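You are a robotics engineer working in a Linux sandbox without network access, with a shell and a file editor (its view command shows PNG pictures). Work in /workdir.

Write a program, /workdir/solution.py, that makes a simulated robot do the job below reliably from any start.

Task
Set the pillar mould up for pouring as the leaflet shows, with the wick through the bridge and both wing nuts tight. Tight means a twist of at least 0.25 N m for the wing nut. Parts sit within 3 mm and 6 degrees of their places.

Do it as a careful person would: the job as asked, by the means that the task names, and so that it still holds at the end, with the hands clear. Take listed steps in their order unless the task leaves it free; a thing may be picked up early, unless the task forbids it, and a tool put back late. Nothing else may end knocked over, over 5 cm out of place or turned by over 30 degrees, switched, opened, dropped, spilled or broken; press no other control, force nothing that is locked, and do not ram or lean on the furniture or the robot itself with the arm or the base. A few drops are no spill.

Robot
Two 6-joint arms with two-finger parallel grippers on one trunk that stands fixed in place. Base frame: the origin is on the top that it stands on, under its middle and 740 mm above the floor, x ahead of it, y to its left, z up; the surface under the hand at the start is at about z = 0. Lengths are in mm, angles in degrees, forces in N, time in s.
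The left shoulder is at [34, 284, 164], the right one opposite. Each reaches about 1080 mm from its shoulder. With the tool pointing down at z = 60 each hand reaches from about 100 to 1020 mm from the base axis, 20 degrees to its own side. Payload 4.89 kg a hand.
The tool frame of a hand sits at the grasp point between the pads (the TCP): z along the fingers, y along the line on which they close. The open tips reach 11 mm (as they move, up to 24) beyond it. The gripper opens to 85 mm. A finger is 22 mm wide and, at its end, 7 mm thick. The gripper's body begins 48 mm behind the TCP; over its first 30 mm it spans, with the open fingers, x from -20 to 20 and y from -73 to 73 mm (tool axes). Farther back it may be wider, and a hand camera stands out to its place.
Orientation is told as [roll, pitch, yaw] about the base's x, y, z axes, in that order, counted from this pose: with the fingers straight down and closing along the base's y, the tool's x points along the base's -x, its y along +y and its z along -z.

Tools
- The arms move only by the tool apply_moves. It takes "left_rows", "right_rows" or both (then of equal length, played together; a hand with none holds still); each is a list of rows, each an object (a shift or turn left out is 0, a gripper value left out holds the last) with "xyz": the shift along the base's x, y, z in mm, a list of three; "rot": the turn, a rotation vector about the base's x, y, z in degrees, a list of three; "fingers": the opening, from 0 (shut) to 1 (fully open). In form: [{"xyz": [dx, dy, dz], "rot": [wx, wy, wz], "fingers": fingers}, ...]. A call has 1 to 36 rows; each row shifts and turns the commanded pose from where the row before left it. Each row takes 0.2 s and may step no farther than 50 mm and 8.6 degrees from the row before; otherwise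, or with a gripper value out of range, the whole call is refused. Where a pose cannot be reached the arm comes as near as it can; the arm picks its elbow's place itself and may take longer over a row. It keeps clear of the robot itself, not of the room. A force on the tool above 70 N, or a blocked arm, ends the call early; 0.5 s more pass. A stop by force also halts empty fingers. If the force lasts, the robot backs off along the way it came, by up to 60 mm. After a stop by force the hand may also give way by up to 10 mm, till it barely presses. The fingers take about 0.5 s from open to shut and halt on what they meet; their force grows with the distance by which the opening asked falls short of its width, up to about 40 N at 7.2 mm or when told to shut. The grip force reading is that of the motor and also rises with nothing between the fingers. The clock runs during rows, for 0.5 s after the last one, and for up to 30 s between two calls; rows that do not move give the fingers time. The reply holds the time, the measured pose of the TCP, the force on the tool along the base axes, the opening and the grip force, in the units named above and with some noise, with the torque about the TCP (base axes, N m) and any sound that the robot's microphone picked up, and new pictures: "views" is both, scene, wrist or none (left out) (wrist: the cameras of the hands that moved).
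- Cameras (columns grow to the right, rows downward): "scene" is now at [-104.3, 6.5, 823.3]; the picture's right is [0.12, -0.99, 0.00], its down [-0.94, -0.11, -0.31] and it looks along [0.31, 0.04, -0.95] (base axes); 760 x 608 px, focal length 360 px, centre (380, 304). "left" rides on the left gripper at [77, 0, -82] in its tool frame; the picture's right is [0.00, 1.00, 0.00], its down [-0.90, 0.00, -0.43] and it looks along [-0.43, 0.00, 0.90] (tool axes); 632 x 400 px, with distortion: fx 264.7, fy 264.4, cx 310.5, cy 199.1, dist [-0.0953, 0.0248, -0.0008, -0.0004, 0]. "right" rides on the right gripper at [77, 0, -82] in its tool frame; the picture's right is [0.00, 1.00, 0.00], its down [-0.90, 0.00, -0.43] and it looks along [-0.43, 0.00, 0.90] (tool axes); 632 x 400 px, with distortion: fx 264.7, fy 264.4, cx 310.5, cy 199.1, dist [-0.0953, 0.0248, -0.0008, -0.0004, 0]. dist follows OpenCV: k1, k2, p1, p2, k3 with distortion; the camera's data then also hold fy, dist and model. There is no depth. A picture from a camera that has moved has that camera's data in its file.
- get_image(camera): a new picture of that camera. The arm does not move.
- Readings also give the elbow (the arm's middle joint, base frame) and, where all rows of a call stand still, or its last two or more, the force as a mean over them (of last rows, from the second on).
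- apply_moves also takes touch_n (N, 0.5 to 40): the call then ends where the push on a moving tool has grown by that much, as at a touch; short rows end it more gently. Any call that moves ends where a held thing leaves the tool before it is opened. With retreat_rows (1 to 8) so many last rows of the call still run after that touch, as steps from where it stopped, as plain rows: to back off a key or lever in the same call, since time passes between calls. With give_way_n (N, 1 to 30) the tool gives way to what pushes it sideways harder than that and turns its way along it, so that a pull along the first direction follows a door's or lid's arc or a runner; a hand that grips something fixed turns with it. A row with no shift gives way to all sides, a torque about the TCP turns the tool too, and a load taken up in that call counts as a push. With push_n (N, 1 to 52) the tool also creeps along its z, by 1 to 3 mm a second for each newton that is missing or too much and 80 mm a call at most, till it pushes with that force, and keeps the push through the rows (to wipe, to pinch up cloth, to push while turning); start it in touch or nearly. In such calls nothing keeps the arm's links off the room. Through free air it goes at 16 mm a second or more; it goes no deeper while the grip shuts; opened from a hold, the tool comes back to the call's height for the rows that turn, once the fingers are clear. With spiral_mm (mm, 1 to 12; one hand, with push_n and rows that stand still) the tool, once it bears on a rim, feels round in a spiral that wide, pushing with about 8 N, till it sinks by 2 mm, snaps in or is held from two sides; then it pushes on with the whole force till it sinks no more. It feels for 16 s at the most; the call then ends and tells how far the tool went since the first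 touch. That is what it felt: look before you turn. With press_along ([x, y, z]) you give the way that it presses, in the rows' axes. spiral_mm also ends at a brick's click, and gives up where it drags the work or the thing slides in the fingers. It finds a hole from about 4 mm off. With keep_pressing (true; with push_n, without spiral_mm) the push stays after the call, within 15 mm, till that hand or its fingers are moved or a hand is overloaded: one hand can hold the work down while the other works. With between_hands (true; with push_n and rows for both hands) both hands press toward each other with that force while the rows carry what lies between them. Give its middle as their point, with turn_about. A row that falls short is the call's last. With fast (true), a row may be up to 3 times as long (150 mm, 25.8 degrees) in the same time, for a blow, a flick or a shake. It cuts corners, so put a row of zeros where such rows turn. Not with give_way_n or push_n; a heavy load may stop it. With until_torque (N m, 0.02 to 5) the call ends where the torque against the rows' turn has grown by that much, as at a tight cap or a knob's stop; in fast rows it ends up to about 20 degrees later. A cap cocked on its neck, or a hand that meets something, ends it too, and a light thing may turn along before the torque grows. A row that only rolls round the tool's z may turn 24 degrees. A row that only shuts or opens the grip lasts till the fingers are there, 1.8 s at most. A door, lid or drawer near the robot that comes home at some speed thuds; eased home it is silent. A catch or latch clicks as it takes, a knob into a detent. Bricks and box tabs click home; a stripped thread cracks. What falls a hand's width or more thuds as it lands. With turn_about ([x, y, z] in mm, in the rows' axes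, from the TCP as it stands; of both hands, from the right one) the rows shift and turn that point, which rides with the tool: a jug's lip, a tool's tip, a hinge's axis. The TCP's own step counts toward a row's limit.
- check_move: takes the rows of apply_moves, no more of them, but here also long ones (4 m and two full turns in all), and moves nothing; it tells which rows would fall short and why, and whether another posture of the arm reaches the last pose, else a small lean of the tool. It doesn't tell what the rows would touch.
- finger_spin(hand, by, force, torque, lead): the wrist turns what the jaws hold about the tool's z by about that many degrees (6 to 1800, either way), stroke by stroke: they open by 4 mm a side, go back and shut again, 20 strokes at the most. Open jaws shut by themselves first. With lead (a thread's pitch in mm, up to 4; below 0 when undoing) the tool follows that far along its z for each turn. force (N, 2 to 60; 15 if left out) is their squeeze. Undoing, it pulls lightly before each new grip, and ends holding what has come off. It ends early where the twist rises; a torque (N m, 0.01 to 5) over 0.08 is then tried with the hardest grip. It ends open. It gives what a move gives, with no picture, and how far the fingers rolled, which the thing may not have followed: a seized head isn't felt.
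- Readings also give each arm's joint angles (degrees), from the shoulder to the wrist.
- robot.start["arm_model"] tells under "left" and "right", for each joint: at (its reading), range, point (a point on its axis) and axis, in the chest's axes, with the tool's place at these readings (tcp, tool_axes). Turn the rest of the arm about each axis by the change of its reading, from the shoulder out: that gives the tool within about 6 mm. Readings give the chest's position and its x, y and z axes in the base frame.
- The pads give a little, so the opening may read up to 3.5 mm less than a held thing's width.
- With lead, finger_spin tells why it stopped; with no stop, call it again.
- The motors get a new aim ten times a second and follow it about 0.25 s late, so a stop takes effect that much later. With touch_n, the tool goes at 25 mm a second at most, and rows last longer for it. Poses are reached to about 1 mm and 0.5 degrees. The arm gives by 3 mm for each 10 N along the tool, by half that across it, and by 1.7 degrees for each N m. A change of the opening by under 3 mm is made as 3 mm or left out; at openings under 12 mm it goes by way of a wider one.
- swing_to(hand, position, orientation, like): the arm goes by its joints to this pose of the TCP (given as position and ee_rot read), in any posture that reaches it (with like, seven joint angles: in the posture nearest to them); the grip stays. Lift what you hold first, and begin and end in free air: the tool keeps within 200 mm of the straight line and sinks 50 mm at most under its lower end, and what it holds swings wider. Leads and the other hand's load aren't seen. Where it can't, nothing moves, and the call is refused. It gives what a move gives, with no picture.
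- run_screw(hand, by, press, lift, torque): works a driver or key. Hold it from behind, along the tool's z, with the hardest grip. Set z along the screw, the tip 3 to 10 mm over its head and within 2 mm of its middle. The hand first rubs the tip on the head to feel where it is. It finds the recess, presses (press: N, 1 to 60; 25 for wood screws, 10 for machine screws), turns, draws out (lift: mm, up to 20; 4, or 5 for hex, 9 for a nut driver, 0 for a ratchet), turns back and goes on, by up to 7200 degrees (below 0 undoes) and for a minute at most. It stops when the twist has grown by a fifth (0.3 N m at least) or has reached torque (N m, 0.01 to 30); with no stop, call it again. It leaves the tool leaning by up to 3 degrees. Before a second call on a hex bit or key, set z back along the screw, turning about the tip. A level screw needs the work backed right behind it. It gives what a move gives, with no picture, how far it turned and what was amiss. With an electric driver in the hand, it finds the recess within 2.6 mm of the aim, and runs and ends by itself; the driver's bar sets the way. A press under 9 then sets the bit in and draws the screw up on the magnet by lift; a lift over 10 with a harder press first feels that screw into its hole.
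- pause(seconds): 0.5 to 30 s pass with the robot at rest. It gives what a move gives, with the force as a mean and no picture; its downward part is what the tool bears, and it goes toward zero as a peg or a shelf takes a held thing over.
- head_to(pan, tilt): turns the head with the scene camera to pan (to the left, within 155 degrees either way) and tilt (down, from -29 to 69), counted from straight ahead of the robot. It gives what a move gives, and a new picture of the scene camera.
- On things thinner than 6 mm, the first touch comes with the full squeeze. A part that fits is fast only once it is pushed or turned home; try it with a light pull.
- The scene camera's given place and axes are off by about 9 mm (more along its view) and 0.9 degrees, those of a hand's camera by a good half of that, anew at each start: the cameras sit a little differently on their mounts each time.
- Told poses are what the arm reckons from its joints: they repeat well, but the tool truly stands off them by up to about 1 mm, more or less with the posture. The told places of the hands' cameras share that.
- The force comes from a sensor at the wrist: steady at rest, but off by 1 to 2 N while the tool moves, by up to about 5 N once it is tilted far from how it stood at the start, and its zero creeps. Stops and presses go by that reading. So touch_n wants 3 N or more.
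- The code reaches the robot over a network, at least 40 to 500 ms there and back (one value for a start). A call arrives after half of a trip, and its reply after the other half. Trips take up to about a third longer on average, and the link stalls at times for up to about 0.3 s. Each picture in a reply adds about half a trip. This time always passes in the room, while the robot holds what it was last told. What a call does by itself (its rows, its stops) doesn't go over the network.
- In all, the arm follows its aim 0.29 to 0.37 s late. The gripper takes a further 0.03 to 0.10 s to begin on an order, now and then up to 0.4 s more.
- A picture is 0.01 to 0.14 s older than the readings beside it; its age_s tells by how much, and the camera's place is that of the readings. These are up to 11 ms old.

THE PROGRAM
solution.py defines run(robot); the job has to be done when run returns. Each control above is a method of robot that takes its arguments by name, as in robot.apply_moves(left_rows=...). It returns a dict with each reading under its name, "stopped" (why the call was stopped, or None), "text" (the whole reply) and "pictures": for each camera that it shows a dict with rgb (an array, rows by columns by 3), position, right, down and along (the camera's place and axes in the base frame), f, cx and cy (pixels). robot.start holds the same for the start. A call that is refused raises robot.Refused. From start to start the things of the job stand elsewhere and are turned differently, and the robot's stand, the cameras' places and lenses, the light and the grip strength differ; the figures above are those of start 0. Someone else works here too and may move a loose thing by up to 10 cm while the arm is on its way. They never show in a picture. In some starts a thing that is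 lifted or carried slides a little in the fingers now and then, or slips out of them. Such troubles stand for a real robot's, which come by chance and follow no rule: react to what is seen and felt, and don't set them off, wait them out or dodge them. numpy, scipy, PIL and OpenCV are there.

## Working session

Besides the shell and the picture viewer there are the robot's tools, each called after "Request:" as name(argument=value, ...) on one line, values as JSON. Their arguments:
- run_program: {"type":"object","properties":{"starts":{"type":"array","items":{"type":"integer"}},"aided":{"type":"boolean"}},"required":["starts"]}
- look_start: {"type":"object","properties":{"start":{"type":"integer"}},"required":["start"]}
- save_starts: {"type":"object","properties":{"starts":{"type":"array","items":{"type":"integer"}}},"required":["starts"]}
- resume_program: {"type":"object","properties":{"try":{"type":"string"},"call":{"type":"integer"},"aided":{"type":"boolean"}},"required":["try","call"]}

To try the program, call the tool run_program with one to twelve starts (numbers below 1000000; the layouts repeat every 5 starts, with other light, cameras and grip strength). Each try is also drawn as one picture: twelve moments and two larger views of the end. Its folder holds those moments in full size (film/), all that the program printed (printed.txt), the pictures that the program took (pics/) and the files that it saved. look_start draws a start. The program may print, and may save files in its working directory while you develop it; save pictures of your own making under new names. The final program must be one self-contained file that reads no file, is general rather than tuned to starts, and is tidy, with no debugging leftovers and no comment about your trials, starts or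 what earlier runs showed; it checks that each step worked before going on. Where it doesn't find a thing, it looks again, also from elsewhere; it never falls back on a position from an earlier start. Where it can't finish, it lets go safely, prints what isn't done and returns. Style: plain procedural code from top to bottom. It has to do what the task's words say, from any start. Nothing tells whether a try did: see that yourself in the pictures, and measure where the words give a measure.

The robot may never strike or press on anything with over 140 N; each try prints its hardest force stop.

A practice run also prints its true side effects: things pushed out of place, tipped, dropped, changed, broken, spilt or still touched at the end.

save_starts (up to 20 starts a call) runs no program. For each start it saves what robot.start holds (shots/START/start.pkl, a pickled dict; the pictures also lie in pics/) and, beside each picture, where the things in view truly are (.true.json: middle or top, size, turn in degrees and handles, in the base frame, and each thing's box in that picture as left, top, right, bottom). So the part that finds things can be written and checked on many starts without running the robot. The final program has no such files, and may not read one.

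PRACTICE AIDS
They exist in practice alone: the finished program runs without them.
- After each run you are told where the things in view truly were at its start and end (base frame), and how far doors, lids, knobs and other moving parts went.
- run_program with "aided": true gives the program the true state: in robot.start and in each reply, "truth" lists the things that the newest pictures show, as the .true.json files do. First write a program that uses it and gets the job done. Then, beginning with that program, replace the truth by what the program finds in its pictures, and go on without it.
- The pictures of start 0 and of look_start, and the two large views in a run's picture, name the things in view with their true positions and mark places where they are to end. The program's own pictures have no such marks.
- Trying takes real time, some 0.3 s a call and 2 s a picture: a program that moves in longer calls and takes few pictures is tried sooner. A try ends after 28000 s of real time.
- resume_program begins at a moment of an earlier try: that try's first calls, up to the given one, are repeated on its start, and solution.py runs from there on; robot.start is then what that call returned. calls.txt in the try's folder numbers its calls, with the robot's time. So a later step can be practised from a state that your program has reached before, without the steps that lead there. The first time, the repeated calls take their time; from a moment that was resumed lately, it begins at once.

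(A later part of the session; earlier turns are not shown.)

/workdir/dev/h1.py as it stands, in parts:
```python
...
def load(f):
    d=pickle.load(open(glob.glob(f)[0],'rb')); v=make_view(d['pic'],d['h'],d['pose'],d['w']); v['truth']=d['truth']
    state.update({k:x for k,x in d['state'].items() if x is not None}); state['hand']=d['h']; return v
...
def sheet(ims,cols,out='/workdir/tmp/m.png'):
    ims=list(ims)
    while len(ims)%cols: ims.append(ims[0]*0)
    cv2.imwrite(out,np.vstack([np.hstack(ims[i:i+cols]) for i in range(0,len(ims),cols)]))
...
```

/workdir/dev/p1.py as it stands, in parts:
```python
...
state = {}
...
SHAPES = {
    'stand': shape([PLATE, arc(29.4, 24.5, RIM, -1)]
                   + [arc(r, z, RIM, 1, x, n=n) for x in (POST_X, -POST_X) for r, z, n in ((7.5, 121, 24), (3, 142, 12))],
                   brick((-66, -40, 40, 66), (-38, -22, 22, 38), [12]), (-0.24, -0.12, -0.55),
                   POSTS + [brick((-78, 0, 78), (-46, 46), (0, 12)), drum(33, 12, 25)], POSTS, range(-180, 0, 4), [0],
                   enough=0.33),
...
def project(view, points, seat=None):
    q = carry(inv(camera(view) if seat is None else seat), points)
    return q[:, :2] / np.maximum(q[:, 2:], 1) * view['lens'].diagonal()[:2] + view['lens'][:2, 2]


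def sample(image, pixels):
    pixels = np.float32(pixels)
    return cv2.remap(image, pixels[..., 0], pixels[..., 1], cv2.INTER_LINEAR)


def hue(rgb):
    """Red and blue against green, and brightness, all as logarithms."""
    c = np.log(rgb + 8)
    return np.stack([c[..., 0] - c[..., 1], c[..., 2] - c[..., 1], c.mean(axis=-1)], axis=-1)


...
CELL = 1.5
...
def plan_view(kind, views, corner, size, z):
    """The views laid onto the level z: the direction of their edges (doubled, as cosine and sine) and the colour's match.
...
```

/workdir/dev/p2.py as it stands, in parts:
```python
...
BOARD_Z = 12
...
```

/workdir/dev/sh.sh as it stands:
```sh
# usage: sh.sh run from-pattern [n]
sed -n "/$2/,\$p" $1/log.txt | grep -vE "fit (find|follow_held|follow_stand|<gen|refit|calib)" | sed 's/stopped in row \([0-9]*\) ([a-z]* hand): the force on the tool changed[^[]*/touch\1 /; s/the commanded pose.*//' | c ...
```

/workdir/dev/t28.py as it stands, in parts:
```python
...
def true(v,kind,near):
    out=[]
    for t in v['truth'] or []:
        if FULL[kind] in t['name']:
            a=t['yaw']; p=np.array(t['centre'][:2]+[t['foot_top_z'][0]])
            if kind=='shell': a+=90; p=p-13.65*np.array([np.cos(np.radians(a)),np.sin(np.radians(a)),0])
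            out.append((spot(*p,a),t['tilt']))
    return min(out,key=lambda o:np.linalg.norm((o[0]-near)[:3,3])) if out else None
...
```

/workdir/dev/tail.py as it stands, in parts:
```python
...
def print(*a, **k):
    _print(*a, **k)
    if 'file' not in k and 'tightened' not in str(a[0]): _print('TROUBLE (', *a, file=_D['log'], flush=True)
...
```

```bash
cd /workdir/runs; ls 047_start116 | grep -v pkl; cat 047_start116/printed.txt | tail -20; python - <<'E'
import pickle,glob
for f in sorted(glob.glob('047_start116/1*_nut_*.pkl'))+sorted(glob.glob('047_start116/099*.pkl')):
    d=pickle.load(open(f,'rb')); print(f[-22:],[(t['name'][:12],t['centre'],t['foot_top_z'],t['tilt'],t['yaw']) for t in d['truth'] if 'nut' in t['name'] or 'stand' in t['name'] or 'bridge' in t['name']])
E
sh ../dev/sh.sh 047_start116 "===== nut" 500 | awk '/===== nut/{n++} n==1' | tail -42 | cut -c1-130
```

```text
calls.txt
film
film.png
log.txt
pics
printed.txt
solution.py
band: it is not where it was seen
nut: tightened to 0.72 N m
nut: the nut does not bind
nut: the nut does not bind
nut: tightened to 0.68 N m
The mould is set up and both wing nuts are tight.
/100_nut_look_from.pkl [('mould stand', [201.0, 6.0, 71.0], [0.0, 142.0], 0, -57.0), ('wick bridge', [201.0, 6.0, 125.0], [121.0, 129.0], 0, -57.0), ('wing nut', [232.0, -41.0, 139.0], [129.0, 150.0], 0, 26.0), ('wing nut', [42.0, -278.0, 22.0], [12.0, 33.0], 0, -84.0)]
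/101_nut_look_from.pkl [('mould stand', [201.0, 6.0, 71.0], [0.0, 142.0], 0, -57.0), ('wick bridge', [201.0, 6.0, 125.0], [121.0, 129.0], 0, -57.0), ('wing nut', [232.0, -41.0, 139.0], [129.0, 150.0], 0, 26.0), ('wing nut', [42.0, -278.0, 22.0], [12.0, 33.0], 0, -84.0)]
rt116/102_nut_pick.pkl [('mould stand', [201.0, 6.0, 71.0], [0.0, 142.0], 0, -57.0), ('wick bridge', [201.0, 6.0, 125.0], [121.0, 129.0], 0, -57.0), ('wing nut', [232.0, -41.0, 139.0], [129.0, 150.0], 0, 26.0), ('wing nut', [42.0, -278.0, 22.0], [12.0, 33.0], 0, -84.0)]
rt116/103_nut_pick.pkl [('mould stand', [201.0, 6.0, 71.0], [0.0, 142.0], 0, -57.0), ('wick bridge', [201.0, 6.0, 125.0], [121.0, 129.0], 0, -57.0), ('wing nut', [232.0, -41.0, 139.0], [129.0, 150.0], 0, 26.0), ('wing nut', [42.0, -278.0, 22.0], [12.0, 33.0], 0, -84.0)]
rt116/104_nut_pick.pkl [('mould stand', [201.0, 6.0, 71.0], [0.0, 142.0], 0, -57.0), ('wick bridge', [201.0, 6.0, 125.0], [121.0, 129.0], 0, -57.0), ('wing nut', [232.0, -41.0, 139.0], [129.0, 150.0], 0, 26.0), ('wing nut', [42.0, -278.0, 22.0], [12.0, 33.0], 0, -84.0)]
rt116/105_nut_pick.pkl [('mould stand', [201.0, 6.0, 71.0], [0.0, 142.0], 0, -57.0), ('wick bridge', [201.0, 6.0, 125.0], [121.0, 129.0], 0, -57.0), ('wing nut', [232.0, -41.0, 139.0], [129.0, 150.0], 0, 26.0), ('wing nut', [43.0, -278.0, 22.0], [12.0, 33.0], 0, -84.0)]
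art116/106_nut_put.pkl [('mould stand', [201.0, 6.0, 71.0], [0.0, 142.0], 0, -57.0), ('wick bridge', [201.0, 6.0, 125.0], [121.0, 129.0], 0, -57.0), ('wing nut', [232.0, -41.0, 139.0], [129.0, 150.0], 0, 26.0), ('wing nut', [170.0, 53.0, 170.0], [159.0, 180.0], 0, 63.0)]
art116/107_nut_put.pkl [('mould stand', [201.0, 6.0, 71.0], [0.0, 142.0], 0, -57.0), ('wick bridge', [201.0, 6.0, 125.0], [121.0, 129.0], 0, -57.0), ('wing nut', [232.0, -41.0, 139.0], [129.0, 150.0], 0, 26.0), ('wing nut', [170.0, 52.0, 163.0], [152.0, 173.0], 1, 63.0)]
116/108_nut_seated.pkl [('mould stand', [201.0, 6.0, 71.0], [0.0, 142.0], 0, -57.0), ('wick bridge', [201.0, 6.0, 125.0], [121.0, 129.0], 0, -57.0), ('wing nut', [232.0, -41.0, 139.0], [129.0, 150.0], 0, 26.0), ('wing nut', [171.0, 53.0, 139.0], [129.0, 150.0], 0, 43.0)]
116/109_nut_seated.pkl [('mould stand', [201.0, 7.0, 71.0], [0.0, 142.0], 0, -57.0), ('wick bridge', [201.0, 6.0, 125.0], [121.0, 129.0], 0, -57.0), ('wing nut', [232.0, -40.0, 139.0], [129.0, 150.0], 0, 26.0), ('wing nut', [171.0, 54.0, 143.0], [133.0, 154.0], 0, 40.0)]
116/110_nut_seated.pkl [('mould stand', [201.0, 8.0, 71.0], [0.0, 142.0], 0, -57.0), ('wick bridge', [201.0, 8.0, 125.0], [121.0, 129.0], 0, -57.0), ('wing nut', [231.0, -39.0, 139.0], [129.0, 150.0], 0, 27.0), ('wing nut', [170.0, 55.0, 139.0], [129.0, 150.0], 0, 10.0)]
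116/099_nut_seated.pkl [('mould stand', [201.0, 6.0, 71.0], [0.0, 142.0], 0, -57.0), ('wick bridge', [201.0, 6.0, 125.0], [121.0, 129.0], 0, -57.0), ('wing nut', [232.0, -41.0, 139.0], [129.0, 150.0], 0, 26.0)]
   sink 17 touch14 [231.8 -40.9 162.7] yaw 64 F [ 1.2 -1.9 -0.2] Tz 0.00 w 15.9 
   grip 3 ok [231.8 -40.9 162.6] yaw 64 F [0.3 0.1 0.4] Tz 0.00 w 45.9 
   tighten 14 ok [232.1 -40.6 162.1] yaw -117 F [2.6 0.6 5.1] Tz 0.04 w 15.9 
   tighten 9 ok [230.8 -40.6 160.1] yaw 63 F [-0.3 -0.4 -0.3] Tz -0.01 w 45.9 
   tighten 14 ok [231.7 -41.  161.4] yaw -117 F [-0.2  0.7  3.3] Tz 0.04 w 15.9 
   tighten 9 ok [231.3 -40.9 160.8] yaw 63 F [0.2 0.5 0.3] Tz -0.01 w 45.9 
   tighten 14 ok [231.7 -40.9 160.2] yaw -117 F [1.  0.3 2.6] Tz 0.04 w 15.9 
   tighten 9 ok [232.2 -40.9 159.2] yaw 63 F [ 0.3 -0.1 -0.4] Tz -0.01 w 45.9 
   tighten 14 ok [232.1 -40.7 159.8] yaw -117 F [3.4 0.6 3.3] Tz 0.03 w 15.9 
   tighten 9 ok [231.1 -40.5 158.7] yaw 63 F [ 0.6 -0.2 -0.6] Tz -0.01 w 45.9 
   tighten 14 ok [231.7 -41.3 158.8] yaw -117 F [-0.1 -3.4  2.8] Tz 0.02 w 15.9 
   tighten 9 ok [231.6 -40.8 158.1] yaw 63 F [ 0.   0.3 -0.3] Tz 0.00 w 45.9 
   tighten 14 ok [231.5 -41.2 158.9] yaw -117 F [0.1 0.4 2.6] Tz 0.04 w 15.9 
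   tighten 9 ok [231.9 -41.1 157.8] yaw 63 F [-0.1 -0.1 -0.3] Tz -0.02 w 45.9 
   tighten 14 ok [231.8 -40.9 158.4] yaw -117 F [ 0.6 -3.3  2.9] Tz 0.03 w 15.9 
   tighten 9 ok [231.2 -40.5 157.4] yaw 63 F [0.3 0.  0.1] Tz -0.01 w 45.9 
   tighten 14 ok [231.7 -41.4 156.9] yaw -117 F [ 0.1 -2.9  2.8] Tz 0.03 w 15.9 
   tighten 9 ok [231.8 -40.9 156.3] yaw 63 F [ 0.4 -0.2  0.1] Tz -0.01 w 45.9 
   tighten 14 ok [232.2 -41.  156.7] yaw -117 F [-3.4 -0.4  0.1] Tz 0.03 w 15.9 
   tighten 9 ok [232.1 -41.  156.7] yaw 64 F [-0.2 -0.6 -0.6] Tz -0.01 w 45.9 
   tighten 14 ok [231.7 -41.3 156.6] yaw -118 F [ 0.6 -4.2  0.2] Tz 0.03 w 15.9 
   tighten 9 ok [231.6 -40.5 157. ] yaw 63 F [ 1.  -0.5  0.2] Tz -0.01 w 45.9 
   tighten 14 ok [231.8 -41.3 156.8] yaw -117 F [0.  2.4 0. ] Tz 0.03 w 15.9 
   tighten 9 ok [232.  -42.4 157.2] yaw 63 F [-0.4 -0.6 -0.7] Tz 0.01 w 45.9 
   tighten 14 ok [231.5 -41.8 156.7] yaw -117 F [ 0.1 -1.1 -2.9] Tz 0.06 w 15.9 
   tighten 9 ok [231.5 -41.7 157.8] yaw 63 F [ 0.1 -0.6 -0.3] Tz -0.01 w 45.9 
   tighten 14 stopped in row 5 (left hand): the torque grew by the amount asked; the [231.1 -41.5 157. ] yaw 29 F [ 0.1 -0.7  0.4]
   tighten 2 ok [231.3 -41.4 157. ] yaw 26 F [ 0.5  0.  -0.2] Tz 0.21 w 14.9 
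   tighten 4 ok [231.3 -41.4 157. ] yaw 26 F [-1.3  3.1 11.1] Tz 0.12 w 14.9 
   tighten 2 ok [231.3 -41.3 156.9] yaw 22 F [-1.6  1.5 10. ] Tz 0.29 w 14.9 
   tighten 2 ok [231.3 -41.3 156.9] yaw 18 F [-1.1  1.   9.9] Tz 0.36 w 14.9 
   tighten 2 ok [231.4 -41.3 156.9] yaw 15 F [-1.4  2.7 11. ] Tz 0.30 w 15.1 
   tighten 2 ok [231.4 -41.2 156.9] yaw 11 F [-1.9  1.7 11.8] Tz 0.50 w 15.1 
   tighten 2 ok [231.4 -41.2 156.9] yaw 7 F [-0.9  1.7 10.5] Tz 0.58 w 15.1 
   tighten 2 ok [231.5 -41.2 156.8] yaw 3 F [-2.2  1.8 11.6] Tz 0.57 w 15.1 
   tighten 2 ok [231.5 -41.3 156.8] yaw -1 F [-0.3  1.6 11. ] Tz 0.71 w 15.1 
   tighten 3 ok [232.1 -41.2 156.7] yaw 4 F [ 1.2 -1.2 -0.5] Tz -0.11 w 14.9 
   grip 3 ok [232.1 -41.2 156.6] yaw 4 F [ 0.7 -0.9 -0.4] Tz 0.00 w 45.9 
LOOK 099_nut_seated t 853.1 [230.7 -41.  199.4] yaw 4 w 45.9
   fit seated nut q 0.44 [231.4 -41.7 129.6] moved [0.2 0.2 0.6] [ 0.   0.  -2.2] err [-0.6 -0.7  0.6] yaw -26 tilt 0
   fit seated nut q 0.58 [231.5 -41.8 129.4] moved [0.3 0.  0.4] [0.  0.  8.4] err [-0.5 -0.8  0.4] yaw -0 tilt 0
   fit seated nut q 0.60 [231.4 -41.8 129.5] moved [ 0.2 -0.   0.5] [ 0.   0.  -6.3] err [-0.6 -0.8  0.5] yaw 0 tilt 0
```

```bash
cd /workdir; mkdir -p tmp; cat > /tmp/v.py <<'E'
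import sys; sys.path.insert(0,'/workdir/dev')
exec(open('/workdir/dev/h1.py').read())
fs=['047_start117/103_*','047_start117/116_*','047_start107/0*_shell_look_from*','047_start118/131_*']
ims=[]
for f in ['047_start117/103_*.pkl','047_start117/116_*.pkl',sorted(glob.glob('/workdir/runs/047_start107/*_shell_look_from.pkl'))[-3][14:],'047_start118/137_*.pkl']:
    v=load('/workdir/runs/'+f); ims.append(v['rgb'][::-1,::-1,::-1].clip(0,255).astype(np.uint8))
sheet(ims,2)
E
python /tmp/v.py; python - <<'E'
import json,glob
for s in range(5):
    f=glob.glob(f'/workdir/shots/{s}/pics/*scene*.true.json')
    d=json.load(open(f[0])); d=d if isinstance(d,list) else d.get('things',d)
    print(s,[(t['name'],t.get('centre'),t.get('size'),t.get('yaw')) for t in d if not any(k in t['name'] for k in ('seal','wick','shell','clamp','collar','nut'))])
E
```

```text
0 [('mould stand', [188.0, 30.0, 71.0], [156.0, 92.0, 142.0], -85.0), ('pillar mould leaflet', [441.0, 61.0, 133.0], [420.0, 193.0, 265.0], -101.0)]
1 [('mould stand', [201.0, 7.0, 71.0], [156.0, 92.0, 142.0], -57.0), ('pillar mould leaflet', [483.0, 58.0, 133.0], [420.0, 193.0, 265.0], -88.0)]
2 [('mould stand', [148.0, 25.0, 71.0], [156.0, 92.0, 142.0], -90.0), ('pillar mould leaflet', [482.0, -74.0, 133.0], [420.0, 193.0, 265.0], -82.0)]
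3 [('mould stand', [152.0, 19.0, 71.0], [156.0, 92.0, 142.0], -88.0), ('pillar mould leaflet', [476.0, 30.0, 133.0], [420.0, 193.0, 265.0], -101.0), ('room door lever', [563.0, 711.0, 281.0], None, None)]
4 [('mould stand', [143.0, 19.0, 71.0], [156.0, 92.0, 142.0], -90.0), ('pillar mould leaflet', [462.0, 125.0, 133.0], [420.0, 193.0, 265.0], -81.0)]
```

View /workdir/tmp/m.png

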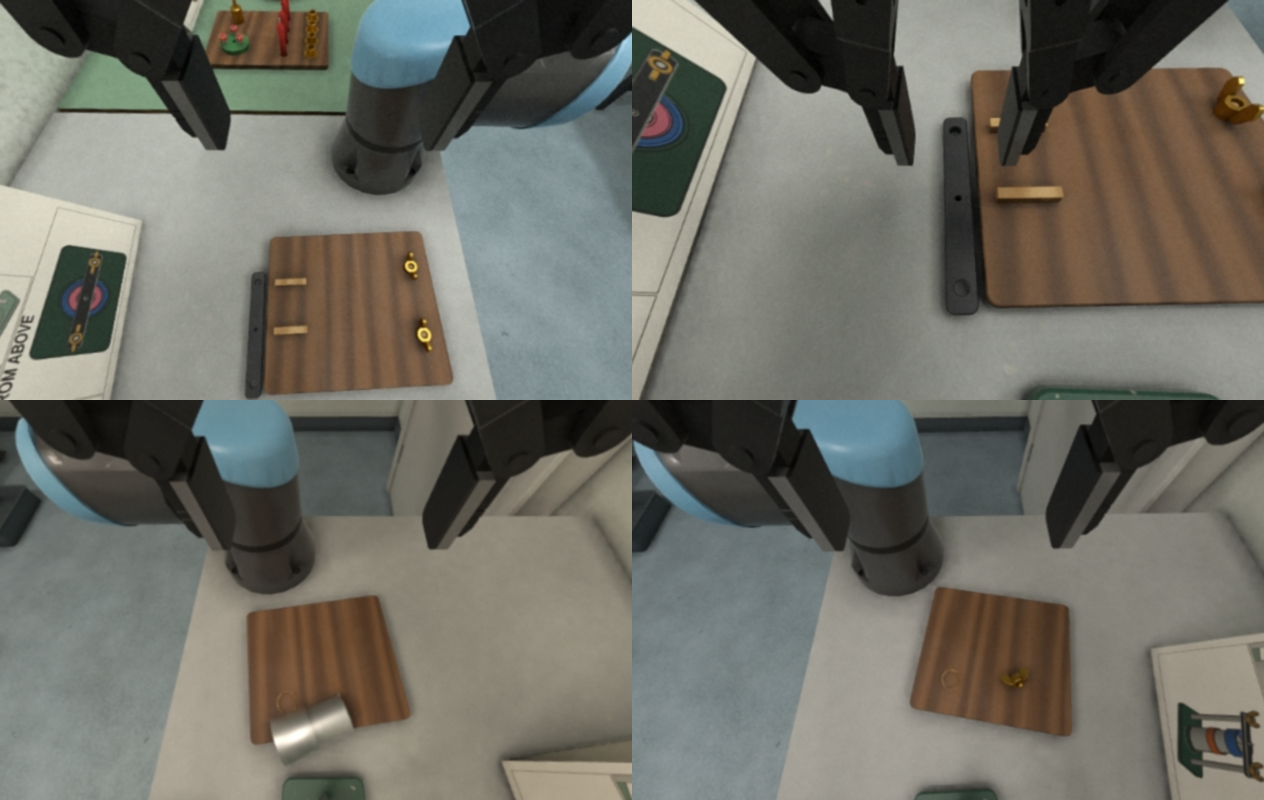

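```bash
cd /workdir/runs; ls | sed 's/_start.*//' | sort | uniq -c | tail -22; grep -E "ANY nut|TURN|tilted" */log.txt | grep -A2 "ANY nut" | grep -v "^--" | grep -E "ANY nut|TURN" | sed 's/\/log.txt://' | cut -c1-210 | tail -70
```

```text
      1 026
      1 027
      1 028
      1 029
     12 030
      1 031
      1 032
      3 033
      1 034
      5 035
      7 036
      4 037
      4 038
      4 039
      5 040
      5 041
      1 042
      1 043
     10 044
      1 045
      1 046
     12 047
038_start21   TURN ([59.0, -70.0, 27.0], -49, 15) ([106.0, -192.0, 34.0], -79, 42)
038_start21   ANY nut at [ 107.6 -183.2] q 0.43 [ 107.5 -182.9   20.5] tilt 92 xz 0.26 [([107.0, -183.0, 20.0], 90), ([42.0, -278.0, 22.0], 0)]
038_start21   TURN ([106.0, -174.0, 38.0], 101, 25) ([118.0, -188.0, 38.0], 161, -47)
038_start21   ANY nut at [  93.9 -223.2] q 0.33 [  93.2 -223.8   19.5] tilt 99 xz -0.06 [([93.0, -224.0, 19.0], 121), ([44.0, -278.0, 22.0], 0)]
039_start20   ANY nut at [ 65.1 -92.8] q 0.39 [ 60.5 -89.2   9.2] tilt 89 xz -0.28 [([62.0, -90.0, 8.0], 90), ([41.0, -261.0, 22.0], 0)]
039_start20   ANY nut at [ 65.4 -93.4] q 0.40 [ 60.7 -89.1   7.5] tilt 89 xz -0.23 [([62.0, -90.0, 8.0], 90), ([41.0, -261.0, 22.0], 0)]
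039_start20   ANY nut at [ 65.7 -93.1] q 0.40 [ 60.8 -89.3   7.4] tilt 89 xz -0.23 [([62.0, -90.0, 8.0], 90), ([41.0, -261.0, 22.0], 0)]
040_start20   ANY nut at [  33.5 -180.7] q 0.10 [  32.1 -180.4   11. ] tilt 8 xz -0.13 [([84.0, -179.0, 22.0], 0), ([41.0, -261.0, 22.0], 0)]
040_start21   ANY nut at [ 98. -55.] q 0.33 [ 97.8 -58.3   8.9] tilt 23 xz -0.00 [([96.0, -59.0, 10.0], 180), ([42.0, -278.0, 22.0], 0)]
040_start21   TURN ([100.0, -58.0, 25.0], 16, 15) ([139.0, -77.0, 24.0], -104, 38)
040_start21   ANY nut at [143.6 -87.1] q 0.30 [140.7 -80.1   8.2] tilt 89 xz 0.16 [([141.0, -80.0, 8.0], 90), ([42.0, -278.0, 22.0], 0)]
040_start21   TURN ([141.0, -79.0, 24.0], 77, -5) ([142.0, -67.0, 24.0], 47, -5)
040_start21   ANY nut at [ 119.2 -107.7] q 0.36 [ 118.4 -106.1    7.2] tilt 99 xz 0.04 [([117.0, -107.0, 7.0], 121), ([42.0, -278.0, 22.0], 0)]
040_start21   TURN ([115.0, -111.0, 25.0], 52, -15) ([139.0, -83.0, 25.0], -98, 54)
040_start21   ANY nut at [ 121.3 -101.6] q 0.44 [119.8 -99.7   8. ] tilt 98 xz 0.18 [([119.0, -100.0, 8.0], 90), ([42.0, -278.0, 22.0], 0)]
040_start21   TURN ([116.0, -105.0, 25.0], 52, -15) ([139.0, -82.0, 25.0], -98, 53)
040_start21   ANY nut at [  74.6 -123.2] q 0.35 [  71.2 -121.5    6.7] tilt 95 xz 0.15 [([71.0, -121.0, 8.0], 90), ([42.0, -278.0, 22.0], 0)]
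040_start21   TURN ([68.0, -120.0, 24.0], -25, -5) ([113.0, -195.0, 36.0], -55, 60)
040_start21   ANY nut at [  74.7 -129.9] q 0.36 [  70.6 -129.6    9.5] tilt 95 xz -0.36 [([71.0, -129.0, 8.0], 90), ([43.0, -280.0, 22.0], 0)]
040_start21   TURN ([68.0, -127.0, 24.0], -34, -5) ([143.0, -103.0, 22.0], -64, 61)
040_start21   ANY nut at [  69.5 -133.9] q 0.38 [  66.1 -133.4    9.6] tilt 100 xz -0.26 [([65.0, -133.0, 8.0], 90), ([44.0, -287.0, 22.0], 0)]
040_start21   TURN ([65.0, -133.0, 24.0], -175, -5) ([106.0, -184.0, 34.0], -175, -16)
040_start21   ANY nut at [  69.5 -131.7] q 0.39 [  66.  -130.5    7.6] tilt 99 xz 0.14 [([65.0, -131.0, 8.0], 90), ([47.0, -295.0, 22.0], 0)]
040_start21   TURN ([65.0, -131.0, 24.0], 8, 5) ([106.0, -184.0, 36.0], 8, 14)
040_start21   ANY nut at [  68.1 -135.9] q 0.41 [  64.7 -135.9    9.4] tilt 96 xz -0.20 [([64.0, -136.0, 8.0], 90), ([47.0, -295.0, 22.0], 0)]
040_start22   ANY nut at [  29.4 -149.2] q 0.12 [  28.3 -148.7   21.1] tilt 34 xz -0.55 [([72.0, -175.0, 22.0], 0), ([32.0, -229.0, 22.0], 0)]
040_start23   ANY nut at [ 111.1 -191.8] q 0.41 [ 110.9 -191.1   21.4] tilt 92 xz 0.27 [([112.0, -191.0, 20.0], 90), ([116.0, -110.0, 22.0], 0)]
040_start23   TURN ([109.0, -185.0, 37.0], -71, -15) ([91.0, -219.0, 38.0], -41, 47)
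040_start24   ANY nut at [   5.6 -260.6] q 0.40 [   1.4 -264.6    7.3] tilt 96 xz 0.20 [([39.0, -186.0, 22.0], 0), ([2.0, -263.0, 8.0], 90)]
040_start24   ANY nut at [   5.7 -260.8] q 0.38 [   1.6 -264.7    8.9] tilt 96 xz 0.23 [([39.0, -186.0, 22.0], 0), ([2.0, -263.0, 8.0], 90)]
041_start16   ANY nut at [ 72.7 -90.5] q 0.28 [ 67.3 -85.4   9.3] tilt 10 xz -0.15 [([67.0, -85.0, 10.0], 180), ([42.0, -278.0, 22.0], 0)]
041_start16   TURN ([66.0, -87.0, 28.0], -111, 5) ([104.0, -184.0, 41.0], -111, 1)
041_start16   ANY nut at [ 104.4 -185. ] q 0.37 [ 104.3 -184.6   30.3] tilt 8 xz -0.09 [([104.0, -184.0, 22.0], 180), ([42.0, -278.0, 22.0], 0)]
041_start16   TURN ([103.0, -186.0, 49.0], -114, 5) ([104.0, -184.0, 41.0], -114, -1)
041_start16   ANY nut at [ 105.  -183.8] q 0.33 [ 105.  -183.5   30.6] tilt 8 xz 0.09 [([105.0, -183.0, 22.0], 180), ([42.0, -278.0, 22.0], 0)]
041_start16   TURN ([104.0, -185.0, 50.0], 65, -5) ([104.0, -184.0, 41.0], 65, 1)
041_start16   ANY nut at [ 106.8 -184.2] q 0.34 [ 106.9 -183.7   30.7] tilt 8 xz 0.09 [([107.0, -183.0, 22.0], 180), ([42.0, -278.0, 22.0], 0)]
041_start16   TURN ([106.0, -185.0, 50.0], 64, -5) ([104.0, -184.0, 41.0], 64, 1)
041_start16   ANY nut at [ 107.8 -182.7] q 0.29 [ 107.7 -181.5   28.8] tilt 38 xz -0.61 [([108.0, -182.0, 22.0], 180), ([43.0, -278.0, 22.0], 0)]
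041_start16   TURN ([107.0, -178.0, 47.0], -139, -5) ([105.0, -184.0, 41.0], -139, -1)
041_start17   ANY nut at [  -8.5 -135.5] q 0.45 [ -15.3 -135.1    8.9] tilt 89 xz -0.37 [([-15.0, -135.0, 9.0], 89), ([32.0, -229.0, 22.0], 0)]
041_start17   TURN ([-16.0, -134.0, 25.0], -77, 15) ([28.0, -147.0, 36.0], -107, 15)
041_start17   ANY nut at [  -8.3 -135.3] q 0.42 [ -15.4 -134.8    8.6] tilt 88 xz -0.37 [([-15.0, -135.0, 9.0], 88), ([32.0, -229.0, 22.0], 0)]
041_start17   TURN ([-18.0, -134.0, 25.0], -122, 15) ([28.0, -151.0, 37.0], -2, 15)
041_start17   ANY nut at [  -8.5 -135.4] q 0.43 [ -15.5 -134.9    8.5] tilt 88 xz -0.37 [([-15.0, -135.0, 9.0], 88), ([32.0, -229.0, 22.0], 0)]
041_start17   TURN ([-13.0, -133.0, 29.0], -32, 15) ([31.0, -147.0, 40.0], -62, 15)
041_start17   ANY nut at [  -8.5 -135.4] q 0.40 [ -15.4 -135.     9.5] tilt 88 xz -0.37 [([-15.0, -135.0, 9.0], 88), ([32.0, -229.0, 22.0], 0)]
041_start17   ANY nut at [  -8.7 -135.2] q 0.42 [ -15.4 -134.9    9.1] tilt 88 xz -0.37 [([-15.0, -135.0, 9.0], 88), ([32.0, -229.0, 22.0], 0)]
041_start17   ANY nut at [  -8.5 -135.1] q 0.43 [ -15.3 -135.     9. ] tilt 88 xz -0.37 [([-15.0, -135.0, 9.0], 88), ([32.0, -229.0, 22.0], 0)]
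041_start17   ANY nut at [  -8.6 -135.2] q 0.39 [ -15.2 -135.1    9.9] tilt 88 xz -0.38 [([-15.0, -135.0, 9.0], 88), ([32.0, -229.0, 22.0], 0)]
041_start18   ANY nut at [  22.6 -100.6] q 0.34 [ 17.8 -99.2   4.4] tilt 92 xz -0.01 [([18.0, -100.0, 7.0], 121), ([84.0, -212.0, 22.0], 0)]
041_start18   ANY nut at [  22.7 -100.9] q 0.32 [ 17.9 -99.2   4.1] tilt 91 xz 0.01 [([18.0, -100.0, 7.0], 121), ([84.0, -212.0, 22.0], 0)]
041_start18   ANY nut at [  22.7 -100.6] q 0.33 [ 17.8 -99.1   5.2] tilt 92 xz 0.01 [([18.0, -100.0, 7.0], 121), ([84.0, -212.0, 22.0], 0)]
041_start18   TURN ([18.0, -107.0, 25.0], 88, -15) ([109.0, -139.0, 42.0], -32, 44)
041_start19   ANY nut at [  35.9 -114. ] q 0.31 [  31.6 -110.4   10. ] tilt 90 xz 0.33 [([31.0, -112.0, 8.0], 90), ([46.0, -260.0, 22.0], 0)]
041_start19   TURN ([29.0, -108.0, 31.0], -38, 5) ([82.0, -149.0, 39.0], -38, 62)
041_start19   ANY nut at [  33.5 -114.9] q 0.34 [  27.8 -113.5    8.7] tilt 93 xz -0.31 [([28.0, -113.0, 8.0], 93), ([47.0, -259.0, 22.0], 0)]
041_start19   TURN ([26.0, -111.0, 31.0], -44, 5) ([63.0, -167.0, 39.0], -44, 65)
041_start19   ANY nut at [  26.6 -115.9] q 0.37 [  20.8 -114.6    8.8] tilt 91 xz -0.32 [([21.0, -115.0, 8.0], 90), ([48.0, -260.0, 22.0], 0)]
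041_start19   TURN ([20.0, -114.0, 25.0], -42, 15) ([50.0, -154.0, 36.0], -102, 16)
041_start19   ANY nut at [  26.5 -115.9] q 0.35 [  20.9 -114.6    9.1] tilt 90 xz -0.32 [([21.0, -115.0, 8.0], 90), ([48.0, -260.0, 22.0], 0)]
041_start19   TURN ([18.0, -115.0, 25.0], -87, 15) ([48.0, -153.0, 36.0], -147, 15)
041_start19   ANY nut at [  45.1 -148.8] q 0.38 [  43.3 -149.1   20.3] tilt 92 xz -0.27 [([44.0, -149.0, 20.0], 90), ([48.0, -260.0, 22.0], 0)]
041_start19   TURN ([43.0, -146.0, 36.0], -84, 5) ([57.0, -164.0, 36.0], -54, 64)
041_start19   ANY nut at [ 182.2 -151.2] q 0.25 [ 184.8 -154.7   19.3] tilt 27 xz -0.45 [([54.0, -162.0, 22.0], 0), ([48.0, -260.0, 22.0], 0)]
041_start19   TURN ([182.0, -154.0, 38.0], 107, 5) ([186.0, -177.0, 41.0], 107, 3)
044_start107   ANY nut at [  50.8 -141.4] q 0.38 [  51.5 -142.5   20.1] tilt 89 xz 0.29 [([52.0, -142.0, 20.0], 90), ([32.0, -229.0, 22.0], 0)]
044_start107   TURN ([59.0, -140.0, 37.0], -165, -15) ([89.0, -141.0, 41.0], -165, 40)
047_start118   ANY nut at [257.7  81.7] q 0.35 [261.4  81.    8.8] tilt 93 xz 0.01 [([154.0, -37.0, 139.0], 0), ([263.0, 80.0, 7.0], 121)]
047_start118   TURN ([267.0, 75.0, 25.0], -46, 15) ([232.0, 194.0, 40.0], 104, -45)
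```

```bash
cd /workdir/runs; cat > /tmp/s.py <<'E'
import glob,re
for f in sorted(glob.glob('03[056]_*/log.txt')+glob.glob('04[47]_*/log.txt')):
    L=open(f).read().split('\n'); kind=None
    for i,l in enumerate(L):
        if l.startswith('====='): kind=l.split()[1]
        if 'left the tool' in l and not l.startswith('TROUBLE') or 'slipped out' in l:
            m=re.search(r'\[\s*(-?[\d.]+)\s+(-?[\d.]+)\s+(-?[\d.]+)\s*\] yaw',l)
            nxt=next((x for x in L[i:] if 'CHANGES' in x or x.startswith('=====')),'')
            t=re.findall(r'\(\[(-?[\d.]+), (-?[\d.]+), (-?[\d.]+)\], (\d+)\)',nxt)
            print(f[:12],kind,l.split()[0],[round(float(a)) for a in m.groups()] if m else '', [tuple(round(float(a)) for a in x) for x in t if not (kind=='nut' and x[2]=='139.0' or kind=='shell' and x[2]=='62.0')])
E
python /tmp/s.py
```

```text
030_start19/ seal go [143, 19, 280] []
030_start24/ wick go [138, 124, 280] []
030_start9/l nut go [92, -102, 280] []
035_start10/ shell bring [227, 195, 146] []
035_start19/ nut bring [45, -260, 73] []
036_start19/ shell bring [243, 260, 146] []
044_start104 seal go [144, 68, 144] [(154, 108, 21, 25)]
044_start106 collar bring [116, -207, 54] [(116, -211, 23, 0)]
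044_start106 nut bring [147, -113, 54] [(141, -116, 10, 0), (43, -278, 22, 0)]
044_start109 bridge bring [206, -159, 54] [(196, -171, 24, 0)]
044_start109 nut bring [103, -112, 67] [(103, -113, 22, 0), (46, -260, 22, 0)]
047_start107 shell bring [86, 134, 147] [(139, 172, 27, 90)]
047_start107 shell go [149, 170, 280] [(139, 164, 27, 89)]
047_start107 shell go [150, 164, 56] [(135, 153, 20, 91)]
047_start107 shell go [150, 163, 111] [(135, 153, 20, 91)]
047_start111 band go [105, -182, 96] [(102, -183, 20, 0)]
047_start112 bridge bring [253, -81, 54] [(257, -93, 4, 0)]
047_start112 nut bring [117, -184, 54] [(116, -188, 22, 0)]
047_start113 collar bring [267, 9, 58] [(268, -2, 11, 0)]
047_start117 shell bring [204, 202, 144] [(183, 287, 57, 0), (202, 202, 57, 0)]
047_start117 bridge bring [226, -142, 53] [(230, -152, 4, 0)]
047_start118 nut bring [127, -172, 55] [(123, -173, 22, 0)]
047_start118 nut bring [231, 109, 67] [(263, 80, 7, 121)]
```

```bash
cd /workdir; cat > /tmp/v.py <<'E'
exec(open('/workdir/dev/h1.py').read())
ims=[]
for s in range(110,115):
  for k in ('seal','collar'):
    fs=sorted(glob.glob(f'/workdir/runs/047_start{s}/*_{k}_look_from.pkl'))
    if not fs: ims.append(ims[0]*0); continue
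    v=load(fs[0]); ims.append(cv2.resize(v['rgb'][::-1,::-1,::-1].clip(0,255).astype(np.uint8),None,fx=0.6,fy=0.6))
sheet(ims,4)
E
python /tmp/v.py
```

```text
(no output)
```

View /workdir/tmp/m.png

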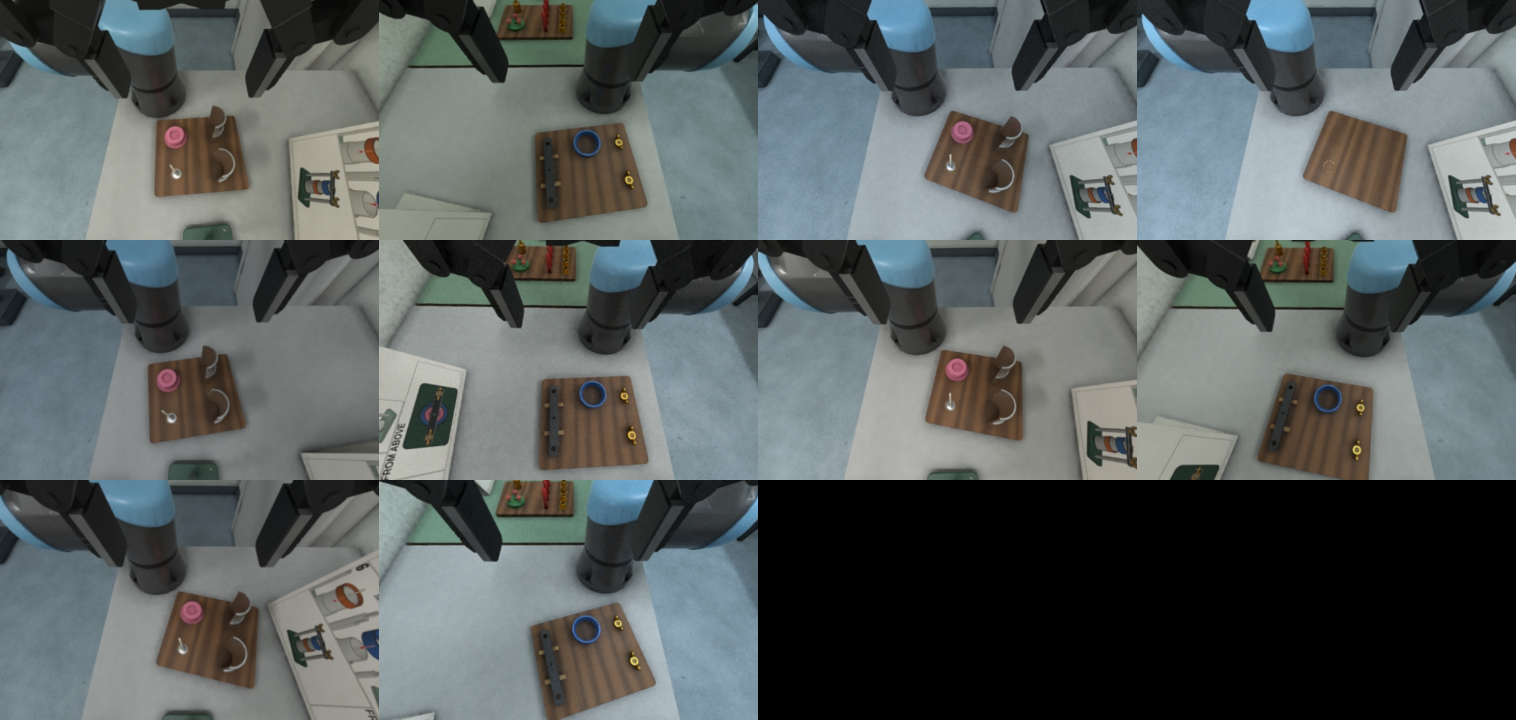

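```bash
cd /workdir; cat > /tmp/v.py <<'E'
exec(open('/workdir/dev/h1.py').read())
SHAPES['board']={'colour':(0.36,-0.26,-0.5),'leeway':(0.17,0.17,0.6)}
def find_board(view):
    corner=np.array([-60,-430]); 
    wood=plan_view('board',[view],corner,(280,573),BOARD_Z)[2]
    outlines,_=cv2.findContours(cv2.morphologyEx(np.uint8(wood>0.2),cv2.MORPH_OPEN,np.ones((5,5))),cv2.RETR_EXTERNAL,cv2.CHAIN_APPROX_SIMPLE)
    m=np.zeros(wood.shape,np.uint8)
    o=max(outlines,key=cv2.contourArea)
    return wood,cv2.minAreaRect(o),corner
ims=[]
for s in list(range(100,121)):
  run=glob.glob(f'/workdir/runs/04[47]_start{s}')[-1]
  for k in ('seal','collar'):
    fs=sorted(glob.glob(f'{run}/*_{k}_look_from.pkl'))
    if not fs: continue
    v=load(fs[0]); wood,r,c=find_board(v)
    P=np.c_[c+CELL*(np.array(r[0])+np.mgrid[-20:21:4,-20:21:4].reshape(2,-1).T),np.full(121,12)]
    h=np.median(hue(sample(v['rgb'],project(v,P)[None])[0])-state['white'][v['hand']],axis=0)
    print(s,k,(c+CELL*np.array(r[0])).round(),(np.array(r[1])*CELL).round(),round(r[2]),np.round(h*100))
    im=cv2.cvtColor(np.uint8(wood*255),cv2.COLOR_GRAY2BGR); cv2.polylines(im,[np.int32(cv2.boxPoints(r))],True,(0,0,255))
    ims.append(im[320:550,20:250] if v['hand']=='right' else im[40:270,20:250])
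sheet(ims[:24],6)
E
python /tmp/v.py
```

```text
100 seal [165. 268.] [199. 206.] 4 [ 29. -25. -77.]
100 collar [ 116. -213.] [215. 183.] 7 [ 24. -18. -60.]
101 seal [216. 255.] [208. 198.] 70 [ 29. -25. -74.]
101 collar [ 117. -228.] [215. 183.] 6 [ 24. -18. -71.]
102 seal [144. 251.] [200. 202.] 9 [ 28. -23. -71.]
102 collar [ 111. -184.] [215. 182.] 3 [ 23. -17. -63.]
103 seal [210. 267.] [209. 199.] 80 [ 29. -26. -96.]
103 collar [ 169. -187.] [183. 215.] 81 [ 24. -18. -76.]
104 seal [195. 257.] [203. 199.] 78 [ 29. -26. -86.]
104 collar [ 113. -199.] [215. 183.] 16 [ 24. -17. -59.]
105 seal [167. 265.] [199. 204.] 4 [ 29. -24. -73.]
105 collar [ 117. -211.] [215. 183.] 7 [ 24. -17. -62.]
106 seal [215. 254.] [206. 199.] 70 [ 30. -26. -98.]
106 collar [ 120. -229.] [215. 183.] 6 [ 24. -18. -66.]
107 seal [146. 250.] [199. 202.] 9 [ 28. -23. -76.]
107 collar [ 109. -184.] [215. 183.] 3 [ 24. -17. -60.]
108 seal [209. 268.] [208. 199.] 80 [ 29. -26. -77.]
108 collar [ 170. -186.] [183. 215.] 80 [ 26. -21. -77.]
109 seal [197. 257.] [204. 199.] 77 [ 29. -25. -91.]
109 collar [ 112. -198.] [215. 183.] 16 [ 24. -17. -67.]
110 seal [165. 266.] [199. 203.] 5 [ 28. -24. -71.]
110 collar [ 117. -211.] [216. 183.] 7 [ 24. -18. -70.]
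111 seal [216. 254.] [207. 199.] 70 [ 29. -25. -88.]
111 collar [211. 240.] [176. 200.] 70 [ 28. -26. -64.]
112 seal [144. 251.] [199. 204.] 9 [ 29. -23. -61.]
112 collar [ 111. -184.] [215. 183.] 3 [ 24. -17. -54.]
113 seal [209. 269.] [211. 199.] 80 [ 29. -26. -73.]
113 collar [ 170. -187.] [183. 215.] 80 [ 25. -20. -69.]
114 seal [196. 258.] [205. 199.] 77 [ 29. -25. -76.]
114 collar [ 111. -199.] [215. 183.] 16 [ 23. -17. -69.]
115 seal [166. 269.] [199. 209.] 5 [ 29. -24. -73.]
115 collar [ 116. -212.] [215. 183.] 7 [ 24. -17. -59.]
116 seal [215. 254.] [204. 199.] 71 [ 29. -26. -80.]
116 collar [ 118. -230.] [215. 184.] 6 [ 24. -18. -64.]
117 seal [143. 249.] [199. 202.] 9 [ 28. -23. -67.]
117 collar [ 111. -184.] [215. 183.] 3 [ 23. -17. -68.]
118 seal [210. 267.] [209. 199.] 80 [ 29. -26. -74.]
118 collar [ 169. -186.] [183. 215.] 80 [ 25. -19. -74.]
119 seal [197. 258.] [208. 199.] 77 [ 29. -26. -81.]
119 collar [ 112. -200.] [215. 183.] 16 [ 24. -17. -66.]
120 seal [166. 267.] [199. 204.] 5 [ 29. -24. -71.]
120 collar [ 117. -212.] [215. 183.] 7 [ 24. -17. -61.]
```

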